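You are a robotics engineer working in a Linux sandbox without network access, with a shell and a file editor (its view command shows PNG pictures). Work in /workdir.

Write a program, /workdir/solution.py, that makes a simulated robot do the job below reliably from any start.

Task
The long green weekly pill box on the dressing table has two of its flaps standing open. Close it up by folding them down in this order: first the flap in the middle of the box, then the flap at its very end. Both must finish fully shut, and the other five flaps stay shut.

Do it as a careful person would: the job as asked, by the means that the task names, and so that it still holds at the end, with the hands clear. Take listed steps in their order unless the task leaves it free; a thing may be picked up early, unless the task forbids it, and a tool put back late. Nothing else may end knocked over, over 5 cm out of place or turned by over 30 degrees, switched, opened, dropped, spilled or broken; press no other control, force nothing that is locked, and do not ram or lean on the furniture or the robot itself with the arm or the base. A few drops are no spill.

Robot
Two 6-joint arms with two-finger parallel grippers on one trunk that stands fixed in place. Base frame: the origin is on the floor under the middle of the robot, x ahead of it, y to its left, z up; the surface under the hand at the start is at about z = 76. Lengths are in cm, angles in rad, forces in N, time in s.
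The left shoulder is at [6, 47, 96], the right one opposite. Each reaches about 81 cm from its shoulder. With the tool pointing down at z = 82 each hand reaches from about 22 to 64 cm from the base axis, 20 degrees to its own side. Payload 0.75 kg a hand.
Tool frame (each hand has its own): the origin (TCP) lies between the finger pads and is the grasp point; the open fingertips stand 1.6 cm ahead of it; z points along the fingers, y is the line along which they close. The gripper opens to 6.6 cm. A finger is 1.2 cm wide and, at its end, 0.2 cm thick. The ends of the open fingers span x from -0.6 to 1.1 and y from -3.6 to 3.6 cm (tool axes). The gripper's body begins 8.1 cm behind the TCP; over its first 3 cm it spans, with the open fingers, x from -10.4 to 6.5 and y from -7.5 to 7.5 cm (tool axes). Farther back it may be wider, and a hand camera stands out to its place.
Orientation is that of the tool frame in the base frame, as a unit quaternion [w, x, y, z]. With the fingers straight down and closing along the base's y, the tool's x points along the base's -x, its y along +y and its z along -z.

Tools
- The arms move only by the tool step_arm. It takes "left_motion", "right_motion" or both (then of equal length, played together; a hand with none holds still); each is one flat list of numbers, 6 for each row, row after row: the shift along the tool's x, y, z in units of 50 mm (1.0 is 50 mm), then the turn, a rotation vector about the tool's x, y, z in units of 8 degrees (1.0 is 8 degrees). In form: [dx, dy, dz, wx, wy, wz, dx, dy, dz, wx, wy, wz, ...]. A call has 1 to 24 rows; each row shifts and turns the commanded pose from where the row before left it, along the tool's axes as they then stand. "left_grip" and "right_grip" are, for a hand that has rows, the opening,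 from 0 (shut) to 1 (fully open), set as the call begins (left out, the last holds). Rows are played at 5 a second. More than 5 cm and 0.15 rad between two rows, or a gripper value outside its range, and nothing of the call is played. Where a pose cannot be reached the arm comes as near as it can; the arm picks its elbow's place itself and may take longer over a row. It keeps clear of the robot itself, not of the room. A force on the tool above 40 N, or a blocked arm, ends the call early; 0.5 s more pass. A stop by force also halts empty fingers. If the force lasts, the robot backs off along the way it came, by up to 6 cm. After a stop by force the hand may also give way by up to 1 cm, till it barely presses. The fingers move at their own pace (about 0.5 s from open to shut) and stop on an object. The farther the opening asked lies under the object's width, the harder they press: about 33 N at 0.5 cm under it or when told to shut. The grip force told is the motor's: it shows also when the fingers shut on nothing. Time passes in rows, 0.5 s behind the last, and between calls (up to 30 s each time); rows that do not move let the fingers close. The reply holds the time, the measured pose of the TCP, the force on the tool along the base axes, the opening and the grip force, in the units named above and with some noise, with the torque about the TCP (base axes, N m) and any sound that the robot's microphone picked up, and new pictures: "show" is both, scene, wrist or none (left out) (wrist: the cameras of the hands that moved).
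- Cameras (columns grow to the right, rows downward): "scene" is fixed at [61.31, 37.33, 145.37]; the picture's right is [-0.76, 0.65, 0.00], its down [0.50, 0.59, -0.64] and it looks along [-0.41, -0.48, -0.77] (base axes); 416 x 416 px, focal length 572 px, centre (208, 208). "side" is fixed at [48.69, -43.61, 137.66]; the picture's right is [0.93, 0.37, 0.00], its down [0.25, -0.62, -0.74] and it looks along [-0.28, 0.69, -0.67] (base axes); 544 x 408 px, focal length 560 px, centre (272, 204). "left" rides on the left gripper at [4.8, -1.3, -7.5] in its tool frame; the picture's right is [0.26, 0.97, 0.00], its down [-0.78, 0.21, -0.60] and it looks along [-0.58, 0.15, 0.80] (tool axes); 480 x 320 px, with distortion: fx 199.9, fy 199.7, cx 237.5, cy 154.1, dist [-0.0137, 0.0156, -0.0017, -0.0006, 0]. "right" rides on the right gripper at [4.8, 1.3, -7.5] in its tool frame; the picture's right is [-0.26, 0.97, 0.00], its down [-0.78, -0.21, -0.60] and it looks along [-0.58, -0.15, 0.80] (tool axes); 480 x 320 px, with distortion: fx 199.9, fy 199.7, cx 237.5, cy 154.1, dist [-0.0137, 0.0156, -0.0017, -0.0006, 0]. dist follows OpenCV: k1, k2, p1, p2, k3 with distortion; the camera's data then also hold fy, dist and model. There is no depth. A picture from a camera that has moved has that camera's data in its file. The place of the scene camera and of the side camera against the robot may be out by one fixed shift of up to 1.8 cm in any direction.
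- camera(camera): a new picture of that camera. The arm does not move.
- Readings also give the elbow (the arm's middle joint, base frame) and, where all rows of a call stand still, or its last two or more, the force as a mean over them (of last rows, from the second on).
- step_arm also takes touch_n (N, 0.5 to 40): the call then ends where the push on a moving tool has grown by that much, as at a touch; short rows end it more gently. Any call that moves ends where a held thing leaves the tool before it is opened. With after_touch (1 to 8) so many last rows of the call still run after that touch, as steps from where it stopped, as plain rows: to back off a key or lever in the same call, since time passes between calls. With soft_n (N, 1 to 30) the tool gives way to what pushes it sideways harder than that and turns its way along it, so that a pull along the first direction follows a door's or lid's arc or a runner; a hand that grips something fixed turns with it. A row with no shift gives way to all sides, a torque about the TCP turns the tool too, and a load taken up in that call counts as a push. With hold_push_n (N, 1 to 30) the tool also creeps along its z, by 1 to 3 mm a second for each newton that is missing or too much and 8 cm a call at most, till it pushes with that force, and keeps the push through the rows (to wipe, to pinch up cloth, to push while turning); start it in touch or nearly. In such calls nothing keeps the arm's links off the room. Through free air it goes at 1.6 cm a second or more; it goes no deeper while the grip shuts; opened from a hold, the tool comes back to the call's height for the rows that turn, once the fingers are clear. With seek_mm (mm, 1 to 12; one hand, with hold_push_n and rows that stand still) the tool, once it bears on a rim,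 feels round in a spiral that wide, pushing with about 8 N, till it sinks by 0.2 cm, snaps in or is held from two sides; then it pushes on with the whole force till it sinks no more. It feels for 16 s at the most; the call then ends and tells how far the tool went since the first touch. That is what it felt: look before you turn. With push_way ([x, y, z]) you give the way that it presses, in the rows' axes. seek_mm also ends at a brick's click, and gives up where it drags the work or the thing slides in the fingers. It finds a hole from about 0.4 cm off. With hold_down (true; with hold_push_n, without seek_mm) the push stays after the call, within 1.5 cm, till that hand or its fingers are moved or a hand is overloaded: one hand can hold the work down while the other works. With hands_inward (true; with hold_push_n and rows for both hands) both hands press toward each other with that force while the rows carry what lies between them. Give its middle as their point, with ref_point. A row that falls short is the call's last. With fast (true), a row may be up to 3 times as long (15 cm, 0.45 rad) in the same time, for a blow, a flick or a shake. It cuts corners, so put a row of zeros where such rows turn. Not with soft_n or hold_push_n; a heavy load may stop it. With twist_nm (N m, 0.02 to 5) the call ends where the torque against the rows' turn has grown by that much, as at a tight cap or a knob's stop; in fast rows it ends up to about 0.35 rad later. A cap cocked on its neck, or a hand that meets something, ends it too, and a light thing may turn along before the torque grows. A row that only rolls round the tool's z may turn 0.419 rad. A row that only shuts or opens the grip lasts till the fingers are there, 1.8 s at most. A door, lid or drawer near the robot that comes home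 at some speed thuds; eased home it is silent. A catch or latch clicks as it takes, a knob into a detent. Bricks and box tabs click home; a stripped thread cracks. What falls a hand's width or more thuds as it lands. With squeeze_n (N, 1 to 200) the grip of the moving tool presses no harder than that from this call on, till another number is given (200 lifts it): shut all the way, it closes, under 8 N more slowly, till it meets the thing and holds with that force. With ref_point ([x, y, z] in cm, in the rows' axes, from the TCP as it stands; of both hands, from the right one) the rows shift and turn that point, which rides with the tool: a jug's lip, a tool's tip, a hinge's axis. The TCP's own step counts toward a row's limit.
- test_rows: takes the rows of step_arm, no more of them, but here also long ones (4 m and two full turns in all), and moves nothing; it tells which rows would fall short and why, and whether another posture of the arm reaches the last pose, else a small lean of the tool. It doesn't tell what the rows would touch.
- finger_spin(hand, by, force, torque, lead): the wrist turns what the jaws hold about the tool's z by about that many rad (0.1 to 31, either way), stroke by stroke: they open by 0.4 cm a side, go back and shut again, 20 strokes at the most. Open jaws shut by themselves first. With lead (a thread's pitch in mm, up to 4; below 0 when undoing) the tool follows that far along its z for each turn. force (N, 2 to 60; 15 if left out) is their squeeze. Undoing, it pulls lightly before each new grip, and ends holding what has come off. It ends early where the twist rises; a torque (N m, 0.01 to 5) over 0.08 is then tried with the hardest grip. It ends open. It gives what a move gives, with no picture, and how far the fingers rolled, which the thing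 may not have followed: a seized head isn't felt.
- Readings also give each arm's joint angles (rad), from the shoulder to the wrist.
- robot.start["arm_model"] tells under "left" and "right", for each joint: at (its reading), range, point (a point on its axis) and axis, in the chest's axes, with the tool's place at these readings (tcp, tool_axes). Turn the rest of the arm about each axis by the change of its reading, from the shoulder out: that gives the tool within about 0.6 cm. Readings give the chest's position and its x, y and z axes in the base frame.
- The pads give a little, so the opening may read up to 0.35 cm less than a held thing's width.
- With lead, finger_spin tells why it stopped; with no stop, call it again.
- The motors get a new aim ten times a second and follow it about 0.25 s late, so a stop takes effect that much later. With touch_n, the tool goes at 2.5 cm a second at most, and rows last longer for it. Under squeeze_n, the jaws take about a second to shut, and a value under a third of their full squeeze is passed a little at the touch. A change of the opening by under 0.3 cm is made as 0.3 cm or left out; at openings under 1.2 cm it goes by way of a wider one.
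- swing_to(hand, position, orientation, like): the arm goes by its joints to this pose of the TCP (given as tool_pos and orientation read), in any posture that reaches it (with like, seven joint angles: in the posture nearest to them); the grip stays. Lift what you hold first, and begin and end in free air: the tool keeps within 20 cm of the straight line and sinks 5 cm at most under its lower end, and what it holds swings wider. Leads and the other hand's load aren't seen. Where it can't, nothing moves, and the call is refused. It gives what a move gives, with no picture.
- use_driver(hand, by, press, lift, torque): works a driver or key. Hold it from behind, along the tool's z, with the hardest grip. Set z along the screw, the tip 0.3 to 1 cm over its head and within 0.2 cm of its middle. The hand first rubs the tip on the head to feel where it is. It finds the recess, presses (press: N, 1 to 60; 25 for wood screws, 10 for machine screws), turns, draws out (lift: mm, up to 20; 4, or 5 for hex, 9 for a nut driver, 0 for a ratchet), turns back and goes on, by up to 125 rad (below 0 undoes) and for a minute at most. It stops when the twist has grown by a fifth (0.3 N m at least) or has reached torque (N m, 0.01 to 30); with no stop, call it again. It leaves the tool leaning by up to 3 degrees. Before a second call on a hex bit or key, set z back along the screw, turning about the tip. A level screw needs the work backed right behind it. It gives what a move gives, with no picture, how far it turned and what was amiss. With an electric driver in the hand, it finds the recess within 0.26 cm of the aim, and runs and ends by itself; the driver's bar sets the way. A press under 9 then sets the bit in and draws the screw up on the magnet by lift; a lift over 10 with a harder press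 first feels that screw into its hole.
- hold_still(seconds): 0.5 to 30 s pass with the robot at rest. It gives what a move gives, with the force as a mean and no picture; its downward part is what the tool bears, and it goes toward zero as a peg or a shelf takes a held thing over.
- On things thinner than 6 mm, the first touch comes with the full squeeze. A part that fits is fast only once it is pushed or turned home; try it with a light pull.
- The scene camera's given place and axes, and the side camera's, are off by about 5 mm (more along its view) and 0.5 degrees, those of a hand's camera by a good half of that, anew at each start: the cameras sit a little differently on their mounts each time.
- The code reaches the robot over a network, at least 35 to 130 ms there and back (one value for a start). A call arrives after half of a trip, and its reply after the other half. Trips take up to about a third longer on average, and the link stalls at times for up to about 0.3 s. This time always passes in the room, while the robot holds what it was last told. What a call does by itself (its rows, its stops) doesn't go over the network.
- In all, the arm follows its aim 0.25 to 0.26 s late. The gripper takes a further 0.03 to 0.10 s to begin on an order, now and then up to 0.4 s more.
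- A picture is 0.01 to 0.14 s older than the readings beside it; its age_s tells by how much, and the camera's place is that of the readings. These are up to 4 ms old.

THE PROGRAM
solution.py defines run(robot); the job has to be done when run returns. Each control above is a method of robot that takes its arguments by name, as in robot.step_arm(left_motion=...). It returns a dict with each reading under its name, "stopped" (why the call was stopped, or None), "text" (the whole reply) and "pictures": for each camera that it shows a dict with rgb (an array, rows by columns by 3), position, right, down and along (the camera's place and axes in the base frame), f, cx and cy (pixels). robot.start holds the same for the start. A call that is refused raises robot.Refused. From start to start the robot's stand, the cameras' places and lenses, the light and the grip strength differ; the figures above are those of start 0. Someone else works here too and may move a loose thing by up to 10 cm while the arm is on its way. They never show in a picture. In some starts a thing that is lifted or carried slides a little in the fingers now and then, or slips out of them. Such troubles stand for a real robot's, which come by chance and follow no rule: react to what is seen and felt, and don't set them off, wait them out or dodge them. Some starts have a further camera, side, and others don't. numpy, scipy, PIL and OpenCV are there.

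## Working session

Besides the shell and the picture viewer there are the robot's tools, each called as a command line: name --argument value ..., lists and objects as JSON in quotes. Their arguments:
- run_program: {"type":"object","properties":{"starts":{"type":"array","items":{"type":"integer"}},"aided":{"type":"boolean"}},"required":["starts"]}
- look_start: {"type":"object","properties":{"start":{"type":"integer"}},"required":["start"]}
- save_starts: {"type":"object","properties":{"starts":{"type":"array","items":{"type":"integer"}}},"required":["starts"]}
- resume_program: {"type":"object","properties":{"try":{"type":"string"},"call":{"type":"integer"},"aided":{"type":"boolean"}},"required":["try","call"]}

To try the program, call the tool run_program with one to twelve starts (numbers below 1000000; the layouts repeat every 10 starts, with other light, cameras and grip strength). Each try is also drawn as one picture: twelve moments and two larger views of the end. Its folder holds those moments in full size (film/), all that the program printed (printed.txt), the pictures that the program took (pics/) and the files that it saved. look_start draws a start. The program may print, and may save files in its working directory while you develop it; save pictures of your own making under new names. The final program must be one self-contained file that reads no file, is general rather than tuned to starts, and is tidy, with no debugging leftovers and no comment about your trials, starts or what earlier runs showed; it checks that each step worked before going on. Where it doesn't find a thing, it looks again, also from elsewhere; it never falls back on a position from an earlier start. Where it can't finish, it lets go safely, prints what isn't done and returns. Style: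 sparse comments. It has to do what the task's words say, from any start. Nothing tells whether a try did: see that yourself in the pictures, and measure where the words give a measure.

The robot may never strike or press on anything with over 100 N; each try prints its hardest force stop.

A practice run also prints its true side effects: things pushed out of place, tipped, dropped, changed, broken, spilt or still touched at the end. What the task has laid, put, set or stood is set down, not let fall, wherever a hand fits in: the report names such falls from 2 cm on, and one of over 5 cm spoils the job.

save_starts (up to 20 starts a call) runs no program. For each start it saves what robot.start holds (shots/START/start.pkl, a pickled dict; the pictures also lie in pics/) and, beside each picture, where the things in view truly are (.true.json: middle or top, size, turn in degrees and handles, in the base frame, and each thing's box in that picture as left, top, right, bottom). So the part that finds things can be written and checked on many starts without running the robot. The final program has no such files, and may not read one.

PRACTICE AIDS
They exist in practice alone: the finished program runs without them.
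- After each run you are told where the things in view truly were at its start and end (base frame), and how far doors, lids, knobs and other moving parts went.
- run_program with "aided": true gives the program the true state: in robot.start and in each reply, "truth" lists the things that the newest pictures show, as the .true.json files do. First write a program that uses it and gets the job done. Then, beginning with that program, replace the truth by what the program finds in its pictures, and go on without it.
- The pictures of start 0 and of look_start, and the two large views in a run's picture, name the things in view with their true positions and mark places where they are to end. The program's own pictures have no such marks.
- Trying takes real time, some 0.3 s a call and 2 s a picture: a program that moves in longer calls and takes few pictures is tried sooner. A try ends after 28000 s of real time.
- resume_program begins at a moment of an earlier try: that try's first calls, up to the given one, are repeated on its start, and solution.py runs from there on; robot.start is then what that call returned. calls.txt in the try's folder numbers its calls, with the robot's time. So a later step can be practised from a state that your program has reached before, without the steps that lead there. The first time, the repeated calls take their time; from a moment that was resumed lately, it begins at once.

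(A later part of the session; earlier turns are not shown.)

run_program --starts '[136,247,358,469,570,681,792,803,914,1025]'

```text
start 136: the program ran to its end; ended at 120 s after 107 calls; force stops 0; side effects: none; picture: runs/013_start136/film.png
truly, at the start (base frame, cm): spare green wednesday lid middle [43.5, -2.0, 80.7], turned to 100.0 degrees (shut 0.0, open 115.0); spare green sunday lid middle [43.5, 6.9, 80.7], turned to 100.0 degrees (shut 0.0, open 115.0); spare green saturday lid middle [40.7, -10.9, 78.6], turned to -0.0 degrees (shut 0.0, open 115.0); spare green friday lid middle [40.7, -8.0, 78.6], turned to -0.0 degrees (shut 0.0, open 115.0); hair roller middle [49.0, -13.0, 79.1], turned 180.0 degrees; spare green thursday lid middle [40.7, -5.0, 78.6], turned to -0.0 degrees (shut 0.0, open 115.0); pill organizer middle [41.0, -2.0, 77.2], turned -90.0 degrees; spare green tuesday lid middle [40.7, 1.0, 78.6], turned to -0.0 degrees (shut 0.0, open 115.0); spare green monday lid middle [40.7, 3.9, 78.6], turned to -0.0 degrees (shut 0.0, open 115.0); remover pot lid middle [58.0, -21.9, 79.4], turned to -0.0 degrees (shut 0.0, open 150.0); remover pad pot middle [58.0, -22.0, 77.5], turned 180.0 degrees; makeup sponge middle [49.0, 24.0, 77.4]; eye shadow lid middle [48.9, 10.0, 77.5], turned to -0.0 degrees (shut 0.0, open 115.0); roller case button middle [65.0, -12.0, 80.3], slid to -0.0 (shut 0.0, open 0.3); eye shadow middle [49.0, 10.0, 76.5], turned -90.0 degrees; wax pot middle [50.0, -39.0, 79.5], turned 180.0 degrees
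truly, at the end (base frame, cm): spare green wednesday lid middle [40.7, -2.3, 78.6], turned to -0.0 degrees (shut 0.0, open 115.0); spare green sunday lid middle [40.7, 6.6, 78.6], turned to -0.0 degrees (shut 0.0, open 115.0); hair brush middle [44.0, 45.0, 77.0], turned -100.0 degrees; makeup sponge middle [49.0, 24.0, 77.4]; spare green saturday lid middle [40.7, -11.2, 78.6], turned to -0.0 degrees (shut 0.0, open 115.0); spare green friday lid middle [40.7, -8.3, 78.6], turned to -0.0 degrees (shut 0.0, open 115.0); hair roller middle [49.0, -13.0, 79.1], turned 180.0 degrees; spare green thursday lid middle [40.7, -5.3, 78.6], turned to -0.0 degrees (shut 0.0, open 115.0); remover pot lid middle [58.0, -21.9, 79.4], turned to -0.0 degrees (shut 0.0, open 150.0); eye shadow lid middle [48.9, 10.0, 77.5], turned to -0.0 degrees (shut 0.0, open 115.0); spare green monday lid middle [40.7, 3.6, 78.6], turned to -0.0 degrees (shut 0.0, open 115.0); eye shadow middle [49.0, 10.0, 76.5], turned -90.0 degrees; remover pad pot middle [58.0, -22.0, 77.5], turned 180.0 degrees; pill organizer middle [41.0, -2.3, 77.2], turned -90.0 degrees; spare green tuesday lid middle [40.7, 0.6, 78.6], turned to -0.0 degrees (shut 0.0, open 115.0); flat iron jaw middle [65.9, 24.7, 81.6], turned to 12.0 degrees (shut 12.0, open 0.0)
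truly, parts that move: spare green wednesday lid turns from 0 (shut) to 115 (open) degrees: 100 at the start, -0 to 100 on the way, -0 at the end; spare green sunday lid turns from 0 (shut) to 115 (open) degrees: 100 at the start, -0 to 100.2 on the way, -0 at the end; spare green saturday lid turns from 0 (shut) to 115 (open) degrees: -0 at the start, -0 to -0 on the way, -0 at the end; spare green friday lid turns from 0 (shut) to 115 (open) degrees: -0 at the start, -0 to -0 on the way, -0 at the end; spare green thursday lid turns from 0 (shut) to 115 (open) degrees: -0 at the start, -0 to -0 on the way, -0 at the end; spare green tuesday lid turns from 0 (shut) to 115 (open) degrees: -0 at the start, -0 to -0 on the way, -0 at the end; spare green monday lid turns from 0 (shut) to 115 (open) degrees: -0 at the start, -0 to -0 on the way, -0 at the end; remover pot lid turns from 0 (shut) to 150 (open) degrees: -0 at the start, -0 to -0 on the way, -0 at the end
Both flaps are shut: the middle one first, then the end one.

start 247: the program ran to its end; ended at 99 s after 102 calls; force stops 0; side effects: none; picture: runs/013_start247/film.png
truly, at the start (base frame, cm): spare green wednesday lid middle [38.5, -12.0, 80.7], turned to 100.0 degrees (shut 0.0, open 115.0); spare green sunday lid middle [38.5, -3.1, 80.7], turned to 100.0 degrees (shut 0.0, open 115.0); remover pot lid middle [53.0, -31.9, 79.4], turned to -0.0 degrees (shut 0.0, open 150.0); wax pot middle [45.0, -49.0, 79.5], turned -180.0 degrees; remover pad pot middle [53.0, -32.0, 77.5], turned -180.0 degrees; wax warmer dial middle [58.5, -43.0, 80.0], turned to 0.0 degrees (shut 0.0, open 120.0); hair roller middle [44.0, -23.0, 79.1], turned -180.0 degrees; spare green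 saturday lid middle [35.7, -20.9, 78.6], turned to -0.0 degrees (shut 0.0, open 115.0); roller case button middle [60.0, -22.0, 80.3], slid to -0.0 (shut 0.0, open 0.3); spare green friday lid middle [35.7, -17.9, 78.6], turned to -0.0 degrees (shut 0.0, open 115.0); wax warmer middle [66.1, -43.0, 80.2], turned -90.0 degrees; spare green monday lid middle [35.7, -6.1, 78.6], turned to -0.0 degrees (shut 0.0, open 115.0); spare green thursday lid middle [35.7, -15.0, 78.6], turned to -0.0 degrees (shut 0.0, open 115.0); spare green tuesday lid middle [35.7, -9.0, 78.6], turned to -0.0 degrees (shut 0.0, open 115.0); eye shadow lid middle [43.9, 0.0, 77.5], turned to -0.0 degrees (shut 0.0, open 115.0); makeup sponge middle [44.0, 14.0, 77.4]
truly, at the end (base frame, cm): spare green wednesday lid middle [35.8, -12.0, 78.6], turned to -0.0 degrees (shut 0.0, open 115.0); spare green sunday lid middle [35.8, -3.1, 78.6], turned to -0.0 degrees (shut 0.0, open 115.0); spare green saturday lid middle [35.8, -20.9, 78.6], turned to -0.0 degrees (shut 0.0, open 115.0); hair brush middle [39.0, 35.0, 77.0], turned -100.0 degrees; spare green friday lid middle [35.8, -18.0, 78.6], turned to -0.0 degrees (shut 0.0, open 115.0); hair roller middle [44.0, -23.0, 79.1], turned -180.0 degrees; spare green thursday lid middle [35.8, -15.0, 78.6], turned to -0.0 degrees (shut 0.0, open 115.0); pill organizer middle [36.1, -12.0, 77.2], turned -90.0 degrees; spare green tuesday lid middle [35.8, -9.0, 78.6], turned to -0.0 degrees (shut 0.0, open 115.0); remover pot lid middle [53.0, -31.9, 79.4], turned to -0.0 degrees (shut 0.0, open 150.0); makeup sponge middle [44.0, 14.0, 77.4]; remover pad pot middle [53.0, -32.0, 77.5], turned -180.0 degrees; spare green monday lid middle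 [35.8, -6.1, 78.6], turned to -0.0 degrees (shut 0.0, open 115.0); wax pot middle [45.0, -49.0, 79.5], turned -180.0 degrees; roller case button middle [60.0, -22.0, 80.3], slid to -0.0 (shut 0.0, open 0.3); wax warmer dial middle [58.5, -43.0, 80.0], turned to 0.0 degrees (shut 0.0, open 120.0)
truly, parts that move: spare green wednesday lid turns from 0 (shut) to 115 (open) degrees: 100 at the start, -0 to 100 on the way, -0 at the end; spare green sunday lid turns from 0 (shut) to 115 (open) degrees: 100 at the start, -0 to 100.2 on the way, -0 at the end; remover pot lid turns from 0 (shut) to 150 (open) degrees: -0 at the start, -0 to -0 on the way, -0 at the end; wax warmer dial turns from 0 (shut) to 120 (open) degrees: 0 at the start, 0 to 0 on the way, 0 at the end; spare green saturday lid turns from 0 (shut) to 115 (open) degrees: -0 at the start, -0 to -0 on the way, -0 at the end; roller case button slides from 0 (shut) to 3 (open) mm: -0 at the start, -0 to -0 on the way, -0 at the end; spare green friday lid turns from 0 (shut) to 115 (open) degrees: -0 at the start, -0 to -0 on the way, -0 at the end; spare green monday lid turns from 0 (shut) to 115 (open) degrees: -0 at the start, -0 to -0 on the way, -0 at the end
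Both flaps are shut: the middle one first, then the end one.

start 358: the program ran to its end; ended at 118 s after 112 calls; force stops 0; side effects: none; picture: runs/013_start358/film.png
truly, at the start (base frame, cm): spare green wednesday lid middle [38.5, -7.0, 80.7], turned to 100.0 degrees (shut 0.0, open 115.0); spare green sunday lid middle [38.5, 1.9, 80.7], turned to 100.0 degrees (shut 0.0, open 115.0); spare green saturday lid middle [35.7, -15.9, 78.6], turned to -0.0 degrees (shut 0.0, open 115.0); hair roller middle [44.0, -18.0, 79.1], turned 180.0 degrees; spare green friday lid middle [35.7, -13.0, 78.6], turned to -0.0 degrees (shut 0.0, open 115.0); spare green thursday lid middle [35.7, -10.0, 78.6], turned to -0.0 degrees (shut 0.0, open 115.0); pill organizer middle [36.0, -7.0, 77.2], turned -90.0 degrees; spare green tuesday lid middle [35.7, -4.0, 78.6], turned to -0.0 degrees (shut 0.0, open 115.0); remover pot lid middle [53.0, -26.9, 79.4], turned to -0.0 degrees (shut 0.0, open 150.0); makeup sponge middle [44.0, 19.0, 77.4]; spare green monday lid middle [35.7, -1.1, 78.6], turned to -0.0 degrees (shut 0.0, open 115.0); remover pad pot middle [53.0, -27.0, 77.5], turned 180.0 degrees; eye shadow lid middle [43.9, 5.0, 77.5], turned to -0.0 degrees (shut 0.0, open 115.0); eye shadow middle [44.0, 5.0, 76.5], turned -90.0 degrees; roller case button middle [60.0, -17.0, 80.3], slid to -0.0 (shut 0.0, open 0.3); hair brush middle [39.0, 40.0, 77.0], turned -100.0 degrees
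truly, at the end (base frame, cm): spare green wednesday lid middle [35.9, -6.9, 78.6], turned to -0.0 degrees (shut 0.0, open 115.0); spare green sunday lid middle [36.0, 2.0, 78.6], turned to -0.0 degrees (shut 0.0, open 115.0); hair brush middle [39.0, 40.0, 77.0], turned -100.0 degrees; spare green saturday lid middle [35.8, -15.8, 78.6], turned to -0.0 degrees (shut 0.0, open 115.0); hair roller middle [44.0, -18.0, 79.1], turned 180.0 degrees; spare green friday lid middle [35.8, -12.8, 78.6], turned to -0.0 degrees (shut 0.0, open 115.0); makeup sponge middle [44.0, 19.0, 77.4]; wax pot middle [45.0, -44.0, 79.5], turned 180.0 degrees; spare green thursday lid middle [35.9, -9.9, 78.6], turned to -0.0 degrees (shut 0.0, open 115.0); remover pot lid middle [53.0, -26.9, 79.4], turned to -0.0 degrees (shut 0.0, open 150.0); remover pad pot middle [53.0, -27.0, 77.5], turned 180.0 degrees; pill organizer middle [36.2, -6.9, 77.2], turned -90.0 degrees; spare green tuesday lid middle [35.9, -3.9, 78.6], turned to -0.0 degrees (shut 0.0, open 115.0); eye shadow lid middle [43.9, 5.0, 77.5], turned to -0.0 degrees (shut 0.0, open 115.0); spare green monday lid middle [35.9, -1.0, 78.6], turned to -0.0 degrees (shut 0.0, open 115.0); flat iron jaw middle [60.9, 19.7, 81.6], turned to 12.0 degrees (shut 12.0, open 0.0)
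truly, parts that move: spare green wednesday lid turns from 0 (shut) to 115 (open) degrees: 100 at the start, -0 to 100 on the way, -0 at the end; spare green sunday lid turns from 0 (shut) to 115 (open) degrees: 100 at the start, -0 to 100.1 on the way, -0 at the end; spare green saturday lid turns from 0 (shut) to 115 (open) degrees: -0 at the start, -0 to -0 on the way, -0 at the end; spare green friday lid turns from 0 (shut) to 115 (open) degrees: -0 at the start, -0 to -0 on the way, -0 at the end; spare green thursday lid turns from 0 (shut) to 115 (open) degrees: -0 at the start, -0 to -0 on the way, -0 at the end; spare green tuesday lid turns from 0 (shut) to 115 (open) degrees: -0 at the start, -0 to -0 on the way, -0 at the end; remover pot lid turns from 0 (shut) to 150 (open) degrees: -0 at the start, -0 to -0 on the way, -0 at the end; spare green monday lid turns from 0 (shut) to 115 (open) degrees: -0 at the start, -0 to -0 on the way, -0 at the end
Both flaps are shut: the middle one first, then the end one.

start 469: the program ran to its end; ended at 113 s after 116 calls; force stops 0; side effects: none; picture: runs/013_start469/film.png
truly, at the start (base frame, cm): spare green wednesday lid middle [38.5, -12.0, 80.7], turned to 100.0 degrees (shut 0.0, open 115.0); spare green sunday lid middle [38.5, -3.1, 80.7], turned to 100.0 degrees (shut 0.0, open 115.0); spare green saturday lid middle [35.7, -20.9, 78.6], turned to -0.0 degrees (shut 0.0, open 115.0); hair roller middle [44.0, -23.0, 79.1], turned 180.0 degrees; spare green friday lid middle [35.7, -18.0, 78.6], turned to -0.0 degrees (shut 0.0, open 115.0); spare green thursday lid middle [35.7, -15.0, 78.6], turned to -0.0 degrees (shut 0.0, open 115.0); remover pot lid middle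 [53.0, -31.9, 79.4], turned to -0.0 degrees (shut 0.0, open 150.0); pill organizer middle [36.0, -12.0, 77.2], turned -90.0 degrees; spare green tuesday lid middle [35.7, -9.0, 78.6], turned to -0.0 degrees (shut 0.0, open 115.0); remover pad pot middle [53.0, -32.0, 77.5], turned 180.0 degrees; spare green monday lid middle [35.7, -6.1, 78.6], turned to -0.0 degrees (shut 0.0, open 115.0); roller case button middle [60.0, -22.0, 80.3], slid to -0.0 (shut 0.0, open 0.3); makeup sponge middle [44.0, 14.0, 77.4]; wax pot middle [45.0, -49.0, 79.5], turned 180.0 degrees; eye shadow lid middle [43.9, 0.0, 77.5], turned to -0.0 degrees (shut 0.0, open 115.0); eye shadow middle [44.0, 0.0, 76.5], turned -90.0 degrees
truly, at the end (base frame, cm): spare green wednesday lid middle [35.6, -12.2, 78.6], turned to -0.0 degrees (shut 0.0, open 115.0); spare green sunday lid middle [35.6, -3.3, 78.6], turned to -0.0 degrees (shut 0.0, open 115.0); spare green saturday lid middle [35.6, -21.1, 78.6], turned to -0.0 degrees (shut 0.0, open 115.0); spare green friday lid middle [35.6, -18.2, 78.6], turned to -0.0 degrees (shut 0.0, open 115.0); hair brush middle [39.0, 35.0, 77.0], turned -100.0 degrees; hair roller middle [44.0, -23.0, 79.1], turned 180.0 degrees; spare green thursday lid middle [35.6, -15.2, 78.6], turned to -0.0 degrees (shut 0.0, open 115.0); pill organizer middle [35.9, -12.2, 77.2], turned -90.0 degrees; spare green tuesday lid middle [35.6, -9.2, 78.6], turned to -0.0 degrees (shut 0.0, open 115.0); remover pot lid middle [53.0, -31.9, 79.4], turned to -0.0 degrees (shut 0.0, open 150.0); makeup sponge middle [44.0, 14.0, 77.4]; remover pad pot middle [53.0, -32.0, 77.5], turned 180.0 degrees; spare green monday lid middle [35.6, -6.3, 78.6], turned to -0.0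 degrees (shut 0.0, open 115.0); wax pot middle [45.0, -49.0, 79.5], turned 180.0 degrees; flat iron jaw middle [60.9, 14.7, 81.6], turned to 12.0 degrees (shut 12.0, open 0.0); eye shadow lid middle [43.9, 0.0, 77.5], turned to -0.0 degrees (shut 0.0, open 115.0)
truly, parts that move: spare green wednesday lid turns from 0 (shut) to 115 (open) degrees: 100 at the start, -0 to 100 on the way, -0 at the end; spare green sunday lid turns from 0 (shut) to 115 (open) degrees: 100 at the start, -0 to 100.1 on the way, -0 at the end; spare green saturday lid turns from 0 (shut) to 115 (open) degrees: -0 at the start, -0 to -0 on the way, -0 at the end; spare green friday lid turns from 0 (shut) to 115 (open) degrees: -0 at the start, -0 to -0 on the way, -0 at the end; spare green thursday lid turns from 0 (shut) to 115 (open) degrees: -0 at the start, -0 to -0 on the way, -0 at the end; remover pot lid turns from 0 (shut) to 150 (open) degrees: -0 at the start, -0 to -0 on the way, -0 at the end; spare green tuesday lid turns from 0 (shut) to 115 (open) degrees: -0 at the start, -0 to -0 on the way, -0 at the end; spare green monday lid turns from 0 (shut) to 115 (open) degrees: -0 at the start, -0 to -0 on the way, -0 at the end
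Both flaps are shut: the middle one first, then the end one.

start 570: the program ran to its end; ended at 120 s after 107 calls; force stops 0; side effects: none; picture: runs/013_start570/film.png
truly, at the start (base frame, cm): spare green wednesday lid middle [43.5, -2.0, 80.7], turned to 100.0 degrees (shut 0.0, open 115.0); spare green sunday lid middle [43.5, 6.9, 80.7], turned to 100.0 degrees (shut 0.0, open 115.0); spare green saturday lid middle [40.7, -10.9, 78.6], turned to -0.0 degrees (shut 0.0, open 115.0); spare green friday lid middle [40.7, -8.0, 78.6], turned to -0.0 degrees (shut 0.0, open 115.0); spare green thursday lid middle [40.7, -5.0, 78.6], turned to -0.0 degrees (shut 0.0, open 115.0); hair roller middle [49.0, -13.0, 79.1], turned 180.0 degrees; spare green tuesday lid middle [40.7, 1.0, 78.6], turned to -0.0 degrees (shut 0.0, open 115.0); pill organizer middle [41.0, -2.0, 77.2], turned -90.0 degrees; spare green monday lid middle [40.7, 3.9, 78.6], turned to -0.0 degrees (shut 0.0, open 115.0); makeup sponge middle [49.0, 24.0, 77.4]; eye shadow lid middle [48.9, 10.0, 77.5], turned to -0.0 degrees (shut 0.0, open 115.0); eye shadow middle [49.0, 10.0, 76.5], turned -90.0 degrees; remover pot lid middle [58.0, -21.9, 79.4], turned to -0.0 degrees (shut 0.0, open 150.0); hair brush middle [44.0, 45.0, 77.0], turned -100.0 degrees; remover pad pot middle [58.0, -22.0, 77.5], turned 180.0 degrees; flat iron jaw middle [65.9, 24.7, 81.6], turned to 12.0 degrees (shut 12.0, open 0.0)
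truly, at the end (base frame, cm): spare green wednesday lid middle [40.7, -2.3, 78.6], turned to -0.0 degrees (shut 0.0, open 115.0); spare green sunday lid middle [40.7, 6.6, 78.6], turned to -0.0 degrees (shut 0.0, open 115.0); hair brush middle [44.0, 45.0, 77.0], turned -100.0 degrees; makeup sponge middle [49.0, 24.0, 77.4]; wax pot middle [50.0, -39.0, 79.5], turned 180.0 degrees; spare green saturday lid middle [40.7, -11.2, 78.6], turned to -0.0 degrees (shut 0.0, open 115.0); spare green friday lid middle [40.7, -8.2, 78.6], turned to -0.0 degrees (shut 0.0, open 115.0); hair roller middle [49.0, -13.0, 79.1], turned 180.0 degrees; spare green thursday lid middle [40.7, -5.2, 78.6], turned to -0.0 degrees (shut 0.0, open 115.0); remover pot lid middle [58.0, -21.9, 79.4], turned to -0.0 degrees (shut 0.0, open 150.0); eye shadow lid middle [48.9, 10.0, 77.5], turned to -0.0 degrees (shut 0.0, open 115.0); spare green monday lid middle [40.7, 3.7, 78.6], turned to -0.0 degrees (shut 0.0, open 115.0); eye shadow middle [49.0, 10.0, 76.5], turned -90.0 degrees; remover pad pot middle [58.0, -22.0, 77.5], turned 180.0 degrees; spare green tuesday lid middle [40.7, 0.7, 78.6], turned to -0.0 degrees (shut 0.0, open 115.0); pill organizer middle [41.0, -2.3, 77.2], turned -90.0 degrees
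truly, parts that move: spare green wednesday lid turns from 0 (shut) to 115 (open) degrees: 100 at the start, -0 to 100 on the way, -0 at the end; spare green sunday lid turns from 0 (shut) to 115 (open) degrees: 100 at the start, -0 to 100.1 on the way, -0 at the end; spare green saturday lid turns from 0 (shut) to 115 (open) degrees: -0 at the start, -0 to -0 on the way, -0 at the end; spare green friday lid turns from 0 (shut) to 115 (open) degrees: -0 at the start, -0 to -0 on the way, -0 at the end; spare green thursday lid turns from 0 (shut) to 115 (open) degrees: -0 at the start, -0 to -0 on the way, -0 at the end; spare green tuesday lid turns from 0 (shut) to 115 (open) degrees: -0 at the start, -0 to -0 on the way, -0 at the end; spare green monday lid turns from 0 (shut) to 115 (open) degrees: -0 at the start, -0 to -0 on the way, -0 at the end; eye shadow lid turns from 0 (shut) to 115 (open) degrees: -0 at the start, -0 to -0 on the way, -0 at the end
Both flaps are shut: the middle one first, then the end one.

start 681: the program ran to its end; ended at 109 s after 113 calls; force stops 0; side effects: none; picture: runs/013_start681/film.png
truly, at the start (base frame, cm): spare green wednesday lid middle [38.5, -12.0, 80.7], turned to 100.0 degrees (shut 0.0, open 115.0); spare green sunday lid middle [38.5, -3.1, 80.7], turned to 100.0 degrees (shut 0.0, open 115.0); makeup sponge middle [44.0, 14.0, 77.4]; eye shadow lid middle [43.9, 0.0, 77.5], turned to -0.0 degrees (shut 0.0, open 115.0); eye shadow middle [44.0, 0.0, 76.5], turned -90.0 degrees; spare green monday lid middle [35.7, -6.1, 78.6], turned to -0.0 degrees (shut 0.0, open 115.0); remover pot lid middle [53.0, -31.9, 79.4], turned to -0.0 degrees (shut 0.0, open 150.0); flat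 iron jaw middle [60.9, 14.7, 81.6], turned to 12.0 degrees (shut 12.0, open 0.0); wax warmer dial middle [58.5, -43.0, 80.0], turned to 0.0 degrees (shut 0.0, open 120.0); remover pad pot middle [53.0, -32.0, 77.5], turned 180.0 degrees; wax pot middle [45.0, -49.0, 79.5], turned 180.0 degrees; spare green tuesday lid middle [35.7, -9.0, 78.6], turned to -0.0 degrees (shut 0.0, open 115.0); hair roller middle [44.0, -23.0, 79.1], turned 180.0 degrees; hair brush middle [39.0, 35.0, 77.0], turned -100.0 degrees; pill organizer middle [36.0, -12.0, 77.2], turned -90.0 degrees; spare green saturday lid middle [35.7, -20.9, 78.6], turned to -0.0 degrees (shut 0.0, open 115.0)
truly, at the end (base frame, cm): spare green wednesday lid middle [35.5, -12.4, 78.6], turned to -0.0 degrees (shut 0.0, open 115.0); spare green sunday lid middle [35.5, -3.5, 78.6], turned to -0.0 degrees (shut 0.0, open 115.0); spare green saturday lid middle [35.6, -21.4, 78.6], turned to -0.0 degrees (shut 0.0, open 115.0); hair brush middle [39.0, 35.0, 77.0], turned -100.0 degrees; spare green friday lid middle [35.6, -18.4, 78.6], turned to -0.0 degrees (shut 0.0, open 115.0); hair roller middle [44.0, -23.0, 79.1], turned 180.0 degrees; spare green thursday lid middle [35.5, -15.4, 78.6], turned to -0.0 degrees (shut 0.0, open 115.0); pill organizer middle [35.8, -12.4, 77.2], turned -90.0 degrees; spare green tuesday lid middle [35.5, -9.5, 78.6], turned to -0.0 degrees (shut 0.0, open 115.0); remover pot lid middle [53.0, -31.9, 79.4], turned to -0.0 degrees (shut 0.0, open 150.0); makeup sponge middle [44.0, 14.0, 77.4]; spare green monday lid middle [35.5, -6.5, 78.6], turned to -0.0 degrees (shut 0.0, open 115.0); remover pad pot middle [53.0, -32.0, 77.5], turned 180.0 degrees; wax pot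 middle [45.0, -49.0, 79.5], turned 180.0 degrees; wax warmer dial middle [58.5, -43.0, 80.0], turned to 0.0 degrees (shut 0.0, open 120.0); flat iron jaw middle [60.9, 14.7, 81.6], turned to 12.0 degrees (shut 12.0, open 0.0)
truly, parts that move: spare green wednesday lid turns from 0 (shut) to 115 (open) degrees: 100 at the start, -0 to 100 on the way, -0 at the end; spare green sunday lid turns from 0 (shut) to 115 (open) degrees: 100 at the start, -0 to 100.1 on the way, -0 at the end; eye shadow lid turns from 0 (shut) to 115 (open) degrees: -0 at the start, -0 to -0 on the way, -0 at the end; spare green monday lid turns from 0 (shut) to 115 (open) degrees: -0 at the start, -0 to -0 on the way, -0 at the end; remover pot lid turns from 0 (shut) to 150 (open) degrees: -0 at the start, -0 to -0 on the way, -0 at the end; flat iron jaw turns from 12 (shut) to 0 (open) degrees: 12 at the start, 12 to 12 on the way, 12 at the end; wax warmer dial turns from 0 (shut) to 120 (open) degrees: 0 at the start, 0 to 0 on the way, 0 at the end; spare green tuesday lid turns from 0 (shut) to 115 (open) degrees: -0 at the start, -0 to -0 on the way, -0 at the end
Both flaps are shut: the middle one first, then the end one.

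start 792: the program ran to its end; ended at 110 s after 103 calls; force stops 0; side effects: none; picture: runs/013_start792/film.png
truly, at the start (base frame, cm): spare green wednesday lid middle [38.5, -7.0, 80.7], turned to 100.0 degrees (shut 0.0, open 115.0); spare green sunday lid middle [38.5, 1.9, 80.7], turned to 100.0 degrees (shut 0.0, open 115.0); spare green monday lid middle [35.7, -1.1, 78.6], turned to -0.0 degrees (shut 0.0, open 115.0); eye shadow lid middle [43.9, 5.0, 77.5], turned to -0.0 degrees (shut 0.0, open 115.0); spare green tuesday lid middle [35.7, -4.0, 78.6], turned to -0.0 degrees (shut 0.0, open 115.0); eye shadow middle [44.0, 5.0, 76.5], turned -90.0 degrees; makeup sponge middle [44.0, 19.0, 77.4]; spare green saturday lid middle [35.7, -15.9, 78.6], turned to -0.0 degrees (shut 0.0, open 115.0); spare green friday lid middle [35.7, -13.0, 78.6], turned to -0.0 degrees (shut 0.0, open 115.0); spare green thursday lid middle [35.7, -10.0, 78.6], turned to -0.0 degrees (shut 0.0, open 115.0); pill organizer middle [36.0, -7.0, 77.2], turned -90.0 degrees; hair roller middle [44.0, -18.0, 79.1], turned 180.0 degrees; flat iron jaw middle [60.9, 19.7, 81.6], turned to 12.0 degrees (shut 12.0, open 0.0); hair brush middle [39.0, 40.0, 77.0], turned -100.0 degrees; remover pot lid middle [53.0, -26.9, 79.4], turned to -0.0 degrees (shut 0.0, open 150.0); remover pad pot middle [53.0, -27.0, 77.5], turned 180.0 degrees
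truly, at the end (base frame, cm): spare green wednesday lid middle [35.7, -6.9, 78.6], turned to -0.0 degrees (shut 0.0, open 115.0); spare green sunday lid middle [35.7, 2.0, 78.6], turned to -0.0 degrees (shut 0.0, open 115.0); hair brush middle [39.0, 40.0, 77.0], turned -100.0 degrees; spare green saturday lid middle [35.7, -15.8, 78.6], turned to -0.0 degrees (shut 0.0, open 115.0); hair roller middle [44.0, -18.0, 79.1], turned 180.0 degrees; spare green friday lid middle [35.7, -12.9, 78.6], turned to -0.0 degrees (shut 0.0, open 115.0); makeup sponge middle [44.0, 19.0, 77.4]; wax pot middle [45.0, -44.0, 79.5], turned 180.0 degrees; spare green thursday lid middle [35.7, -9.9, 78.6], turned to -0.0 degrees (shut 0.0, open 115.0); remover pot lid middle [53.0, -26.9, 79.4], turned to -0.0 degrees (shut 0.0, open 150.0); remover pad pot middle [53.0, -27.0, 77.5], turned 180.0 degrees; pill organizer middle [36.0, -6.9, 77.2], turned -90.0 degrees; spare green tuesday lid middle [35.7, -3.9, 78.6], turned to -0.0 degrees (shut 0.0, open 115.0); wax warmer dial middle [58.5, -38.0, 80.0], turned to 0.0 degrees (shut 0.0, open 120.0); eye shadow lid middle [43.9, 5.0, 77.5], turned to -0.0 degrees (shut 0.0, open 115.0); spare green monday lid middle [35.7, -1.0, 78.6], turned to -0.0 degrees (shut 0.0, open 115.0)
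truly, parts that move: spare green wednesday lid turns from 0 (shut) to 115 (open) degrees: 100 at the start, -0 to 100 on the way, -0 at the end; spare green sunday lid turns from 0 (shut) to 115 (open) degrees: 100 at the start, -0 to 100.1 on the way, -0 at the end; spare green monday lid turns from 0 (shut) to 115 (open) degrees: -0 at the start, -0 to -0 on the way, -0 at the end; eye shadow lid turns from 0 (shut) to 115 (open) degrees: -0 at the start, -0 to -0 on the way, -0 at the end; spare green tuesday lid turns from 0 (shut) to 115 (open) degrees: -0 at the start, -0 to -0 on the way, -0 at the end; spare green saturday lid turns from 0 (shut) to 115 (open) degrees: -0 at the start, -0 to -0 on the way, -0 at the end; spare green friday lid turns from 0 (shut) to 115 (open) degrees: -0 at the start, -0 to -0 on the way, -0 at the end; spare green thursday lid turns from 0 (shut) to 115 (open) degrees: -0 at the start, -0 to -0 on the way, -0 at the end
Both flaps are shut: the middle one first, then the end one.

start 803: the program ran to its end; ended at 113 s after 107 calls; force stops 0; side effects: none; picture: runs/013_start803/film.png
truly, at the start (base frame, cm): spare green wednesday lid middle [43.5, -2.0, 80.7], turned to 100.0 degrees (shut 0.0, open 115.0); spare green sunday lid middle [43.5, 6.9, 80.7], turned to 100.0 degrees (shut 0.0, open 115.0); makeup sponge middle [49.0, 24.0, 77.4]; eye shadow lid middle [48.9, 10.0, 77.5], turned to -0.0 degrees (shut 0.0, open 115.0); eye shadow middle [49.0, 10.0, 76.5], turned -90.0 degrees; spare green monday lid middle [40.7, 3.9, 78.6], turned to -0.0 degrees (shut 0.0, open 115.0); hair brush middle [44.0, 45.0, 77.0], turned -100.0 degrees; spare green saturday lid middle [40.7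, -10.9, 78.6], turned to -0.0 degrees (shut 0.0, open 115.0); spare green friday lid middle [40.7, -8.0, 78.6], turned to -0.0 degrees (shut 0.0, open 115.0); spare green tuesday lid middle [40.7, 1.0, 78.6], turned to -0.0 degrees (shut 0.0, open 115.0); spare green thursday lid middle [40.7, -5.0, 78.6], turned to -0.0 degrees (shut 0.0, open 115.0); hair roller middle [49.0, -13.0, 79.1], turned 180.0 degrees; flat iron jaw middle [65.9, 24.7, 81.6], turned to 12.0 degrees (shut 12.0, open 0.0); pill organizer middle [41.0, -2.0, 77.2], turned -90.0 degrees; remover pot lid middle [58.0, -21.9, 79.4], turned to -0.0 degrees (shut 0.0, open 150.0); silicone heat mat middle [70.7, 24.9, 76.6], its own corners [[85.9, 31.4, 76.6], [56.2, 31.6, 76.6], [55.6, 19.3, 76.6], [85.3, 19.2, 76.6]], 100% lying open
truly, at the end (base frame, cm): spare green wednesday lid middle [40.6, -2.0, 78.6], turned to -0.0 degrees (shut 0.0, open 115.0); spare green sunday lid middle [40.7, 6.9, 78.6], turned to -0.0 degrees (shut 0.0, open 115.0); hair brush middle [44.0, 45.0, 77.0], turned -100.0 degrees; makeup sponge middle [49.0, 24.0, 77.4]; wax pot middle [50.0, -39.0, 79.5], turned 180.0 degrees; spare green saturday lid middle [40.6, -10.9, 78.6], turned to -0.0 degrees (shut 0.0, open 115.0); spare green friday lid middle [40.6, -7.9, 78.6], turned to -0.0 degrees (shut 0.0, open 115.0); hair roller middle [49.0, -13.0, 79.1], turned 180.0 degrees; spare green thursday lid middle [40.6, -5.0, 78.6], turned to -0.0 degrees (shut 0.0, open 115.0); remover pot lid middle [58.0, -21.9, 79.4], turned to -0.0 degrees (shut 0.0, open 150.0); spare green monday lid middle [40.7, 3.9, 78.6], turned to -0.0 degrees (shut 0.0, open 115.0); eye shadow lid middle [48.9, 10.0, 77.5], turned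 to -0.0 degrees (shut 0.0, open 115.0); eye shadow middle [49.0, 10.0, 76.5], turned -90.0 degrees; remover pad pot middle [58.0, -22.0, 77.5], turned 180.0 degrees; spare green tuesday lid middle [40.7, 1.0, 78.6], turned to -0.0 degrees (shut 0.0, open 115.0); pill organizer middle [40.9, -2.0, 77.2], turned -90.0 degrees
truly, parts that move: spare green wednesday lid turns from 0 (shut) to 115 (open) degrees: 100 at the start, -0 to 100 on the way, -0 at the end; spare green sunday lid turns from 0 (shut) to 115 (open) degrees: 100 at the start, -0 to 100.1 on the way, -0 at the end; eye shadow lid turns from 0 (shut) to 115 (open) degrees: -0 at the start, -0 to -0 on the way, -0 at the end; spare green monday lid turns from 0 (shut) to 115 (open) degrees: -0 at the start, -0 to -0 on the way, -0 at the end; spare green saturday lid turns from 0 (shut) to 115 (open) degrees: -0 at the start, -0 to -0 on the way, -0 at the end; spare green friday lid turns from 0 (shut) to 115 (open) degrees: -0 at the start, -0 to -0 on the way, -0 at the end; spare green tuesday lid turns from 0 (shut) to 115 (open) degrees: -0 at the start, -0 to -0 on the way, -0 at the end; spare green thursday lid turns from 0 (shut) to 115 (open) degrees: -0 at the start, -0 to -0 on the way, -0 at the end
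Both flaps are shut: the middle one first, then the end one.

start 914: the program ran to its end; ended at 115 s after 113 calls; force stops 0; side effects: none; picture: runs/013_start914/film.png
truly, at the start (base frame, cm): spare green wednesday lid middle [38.5, -12.0, 80.7], turned to 100.0 degrees (shut 0.0, open 115.0); spare green sunday lid middle [38.5, -3.1, 80.7], turned to 100.0 degrees (shut 0.0, open 115.0); hair roller middle [44.0, -23.0, 79.1], turned 180.0 degrees; spare green saturday lid middle [35.7, -20.9, 78.6], turned to -0.0 degrees (shut 0.0, open 115.0); spare green friday lid middle [35.7, -18.0, 78.6], turned to -0.0 degrees (shut 0.0, open 115.0); remover pot lid middle [53.0, -31.9, 79.4], turned to -0.0 degrees (shut 0.0, open 150.0); makeup sponge middle [44.0, 14.0, 77.4]; spare green thursday lid middle [35.7, -15.0, 78.6], turned to -0.0 degrees (shut 0.0, open 115.0); remover pad pot middle [53.0, -32.0, 77.5], turned 180.0 degrees; eye shadow lid middle [43.9, 0.0, 77.5], turned to -0.0 degrees (shut 0.0, open 115.0); spare green monday lid middle [35.7, -6.1, 78.6], turned to -0.0 degrees (shut 0.0, open 115.0); eye shadow middle [44.0, 0.0, 76.5], turned -90.0 degrees; wax pot middle [45.0, -49.0, 79.5], turned 180.0 degrees; spare green tuesday lid middle [35.7, -9.0, 78.6], turned to -0.0 degrees (shut 0.0, open 115.0); pill organizer middle [36.0, -12.0, 77.2], turned -90.0 degrees; roller case button middle [60.0, -22.0, 80.3], slid to -0.0 (shut 0.0, open 0.3)
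truly, at the end (base frame, cm): spare green wednesday lid middle [35.9, -11.9, 78.6], turned to -0.0 degrees (shut 0.0, open 115.0); spare green sunday lid middle [36.0, -3.0, 78.6], turned to -0.0 degrees (shut 0.0, open 115.0); spare green saturday lid middle [35.9, -20.9, 78.6], turned to -0.0 degrees (shut 0.0, open 115.0); hair brush middle [39.0, 35.0, 77.0], turned -100.0 degrees; spare green friday lid middle [35.9, -17.9, 78.6], turned to -0.0 degrees (shut 0.0, open 115.0); hair roller middle [44.0, -23.0, 79.1], turned 180.0 degrees; spare green thursday lid middle [35.9, -14.9, 78.6], turned to -0.0 degrees (shut 0.0, open 115.0); pill organizer middle [36.2, -11.9, 77.2], turned -90.0 degrees; remover pot lid middle [53.0, -31.9, 79.4], turned to -0.0 degrees (shut 0.0, open 150.0); spare green tuesday lid middle [36.0, -9.0, 78.6], turned to -0.0 degrees (shut 0.0, open 115.0); makeup sponge middle [44.0, 14.0, 77.4]; remover pad pot middle [53.0, -32.0, 77.5], turned 180.0 degrees; wax pot middle [45.0, -49.0, 79.5], turned 180.0 degrees; spare green monday lid middle [36.0, -6.0, 78.6], turned to -0.0 degrees (shut 0.0, open 115.0); flat iron jaw middle [60.9, 14.7, 81.6], turned to 12.0 degrees (shut 12.0, open 0.0); eye shadow lid middle [43.9, 0.0, 77.5], turned to -0.0 degrees (shut 0.0, open 115.0)
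truly, parts that move: spare green wednesday lid turns from 0 (shut) to 115 (open) degrees: 100 at the start, -0 to 100 on the way, -0 at the end; spare green sunday lid turns from 0 (shut) to 115 (open) degrees: 100 at the start, -0 to 100.1 on the way, -0 at the end; spare green saturday lid turns from 0 (shut) to 115 (open) degrees: -0 at the start, -0 to -0 on the way, -0 at the end; spare green friday lid turns from 0 (shut) to 115 (open) degrees: -0 at the start, -0 to -0 on the way, -0 at the end; remover pot lid turns from 0 (shut) to 150 (open) degrees: -0 at the start, -0 to -0 on the way, -0 at the end; spare green thursday lid turns from 0 (shut) to 115 (open) degrees: -0 at the start, -0 to -0 on the way, -0 at the end; eye shadow lid turns from 0 (shut) to 115 (open) degrees: -0 at the start, -0 to -0 on the way, -0 at the end; spare green monday lid turns from 0 (shut) to 115 (open) degrees: -0 at the start, -0 to -0 on the way, -0 at the end
Both flaps are shut: the middle one first, then the end one.

start 1025: the program ran to its end; ended at 122 s after 115 calls; force stops 0; side effects: none; picture: runs/013_start1025/film.png
truly, at the start (base frame, cm): spare green wednesday lid middle [38.5, -7.0, 80.7], turned to 100.0 degrees (shut 0.0, open 115.0); spare green sunday lid middle [38.5, 1.9, 80.7], turned to 100.0 degrees (shut 0.0, open 115.0); spare green monday lid middle [35.7, -1.1, 78.6], turned to -0.0 degrees (shut 0.0, open 115.0); spare green saturday lid middle [35.7, -15.9, 78.6], turned to -0.0 degrees (shut 0.0, open 115.0); eye shadow lid middle [43.9, 5.0, 77.5], turned to -0.0 degrees (shut 0.0, open 115.0); spare green tuesday lid middle [35.7, -4.0, 78.6], turned to -0.0 degrees (shut 0.0, open 115.0); spare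 green friday lid middle [35.7, -13.0, 78.6], turned to -0.0 degrees (shut 0.0, open 115.0); spare green thursday lid middle [35.7, -10.0, 78.6], turned to -0.0 degrees (shut 0.0, open 115.0); eye shadow middle [44.0, 5.0, 76.5], turned -90.0 degrees; hair roller middle [44.0, -18.0, 79.1], turned 180.0 degrees; makeup sponge middle [44.0, 19.0, 77.4]; pill organizer middle [36.0, -7.0, 77.2], turned -90.0 degrees; remover pot lid middle [53.0, -26.9, 79.4], turned to -0.0 degrees (shut 0.0, open 150.0); flat iron jaw middle [60.9, 19.7, 81.6], turned to 12.0 degrees (shut 12.0, open 0.0); remover pad pot middle [53.0, -27.0, 77.5], turned 180.0 degrees; roller case button middle [60.0, -17.0, 80.3], slid to -0.0 (shut 0.0, open 0.3)
truly, at the end (base frame, cm): spare green wednesday lid middle [35.8, -7.0, 78.6], turned to -0.0 degrees (shut 0.0, open 115.0); spare green sunday lid middle [35.9, 1.9, 78.6], turned to -0.0 degrees (shut 0.0, open 115.0); hair brush middle [39.0, 40.0, 77.0], turned -100.0 degrees; spare green saturday lid middle [35.8, -15.9, 78.6], turned to -0.0 degrees (shut 0.0, open 115.0); hair roller middle [44.0, -18.0, 79.1], turned 180.0 degrees; spare green friday lid middle [35.8, -12.9, 78.6], turned to -0.0 degrees (shut 0.0, open 115.0); makeup sponge middle [44.0, 19.0, 77.4]; wax pot middle [45.0, -44.0, 79.5], turned 180.0 degrees; spare green thursday lid middle [35.8, -10.0, 78.6], turned to -0.0 degrees (shut 0.0, open 115.0); remover pot lid middle [53.0, -26.9, 79.4], turned to -0.0 degrees (shut 0.0, open 150.0); remover pad pot middle [53.0, -27.0, 77.5], turned 180.0 degrees; pill organizer middle [36.1, -7.0, 77.2], turned -90.0 degrees; spare green tuesday lid middle [35.8, -4.0, 78.6], turned to -0.0 degrees (shut 0.0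, open 115.0); eye shadow lid middle [43.9, 5.0, 77.5], turned to -0.0 degrees (shut 0.0, open 115.0); eye shadow middle [44.0, 5.0, 76.5], turned -90.0 degrees; spare green monday lid middle [35.9, -1.1, 78.6], turned to -0.0 degrees (shut 0.0, open 115.0)
truly, parts that move: spare green wednesday lid turns from 0 (shut) to 115 (open) degrees: 100 at the start, -0 to 100 on the way, -0 at the end; spare green sunday lid turns from 0 (shut) to 115 (open) degrees: 100 at the start, -0 to 100.1 on the way, -0 at the end; spare green monday lid turns from 0 (shut) to 115 (open) degrees: -0 at the start, -0 to -0 on the way, -0 at the end; spare green saturday lid turns from 0 (shut) to 115 (open) degrees: -0 at the start, -0 to -0 on the way, -0 at the end; eye shadow lid turns from 0 (shut) to 115 (open) degrees: -0 at the start, -0 to -0 on the way, -0 at the end; spare green tuesday lid turns from 0 (shut) to 115 (open) degrees: -0 at the start, -0 to -0 on the way, -0 at the end; spare green friday lid turns from 0 (shut) to 115 (open) degrees: -0 at the start, -0 to -0 on the way, -0 at the end; spare green thursday lid turns from 0 (shut) to 115 (open) degrees: -0 at the start, -0 to -0 on the way, -0 at the end
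Both flaps are shut: the middle one first, then the end one.
```

```bash
cd /workdir && md5sum solution.py core.py && wc -l solution.py && ls runs | tail -12
```

```text
b95ee5ca07f7e363a92b380f0372dd87  solution.py
b95ee5ca07f7e363a92b380f0372dd87  core.py
513 solution.py
012_start26
012_start27
013_start1025
013_start136
013_start247
013_start358
013_start469
013_start570
013_start681
013_start792
013_start803
013_start914
```

View /workdir/runs/013_start1025/film.png

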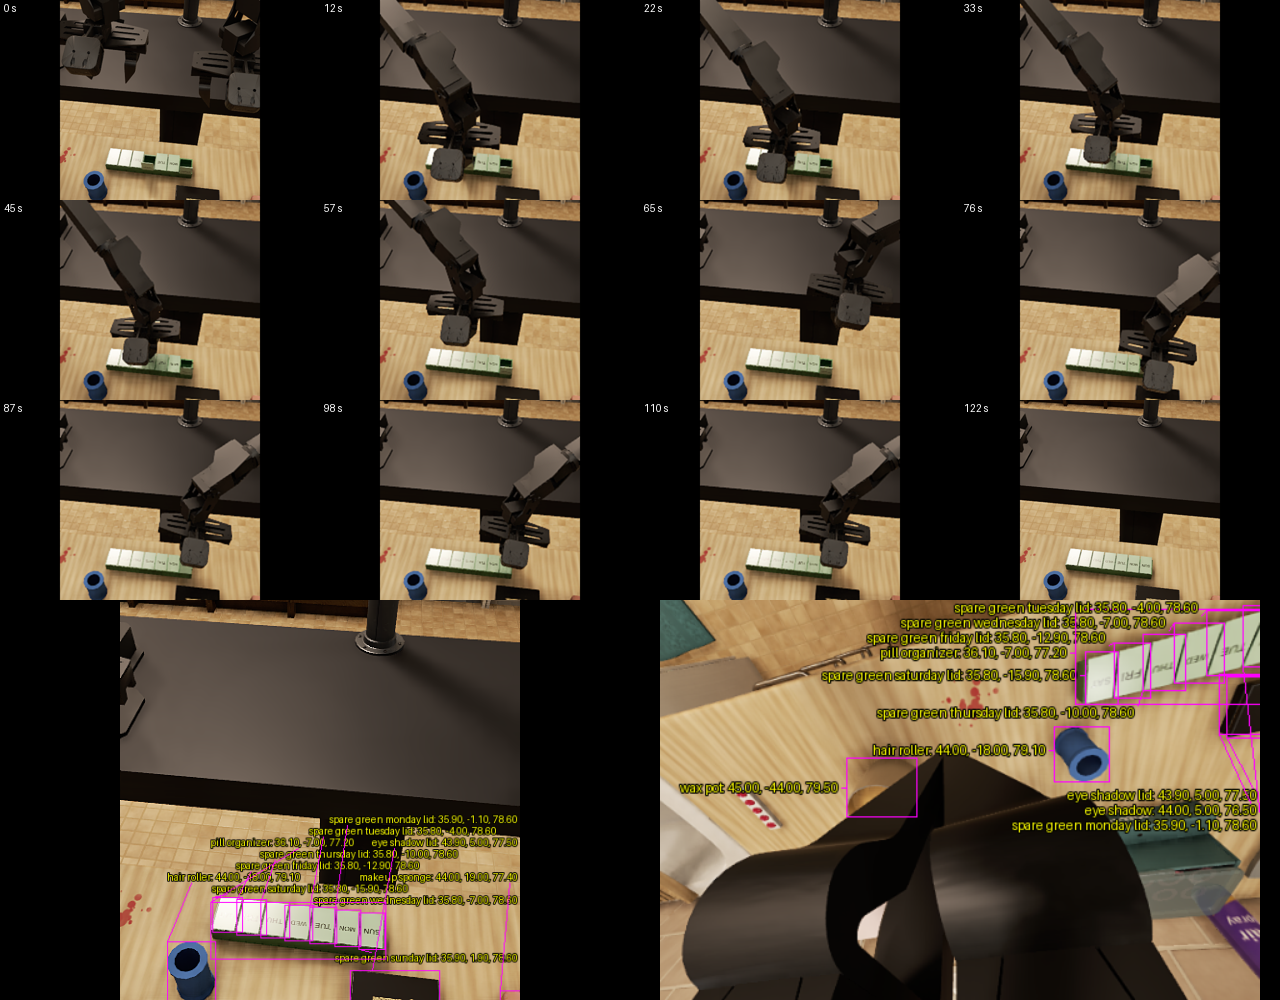

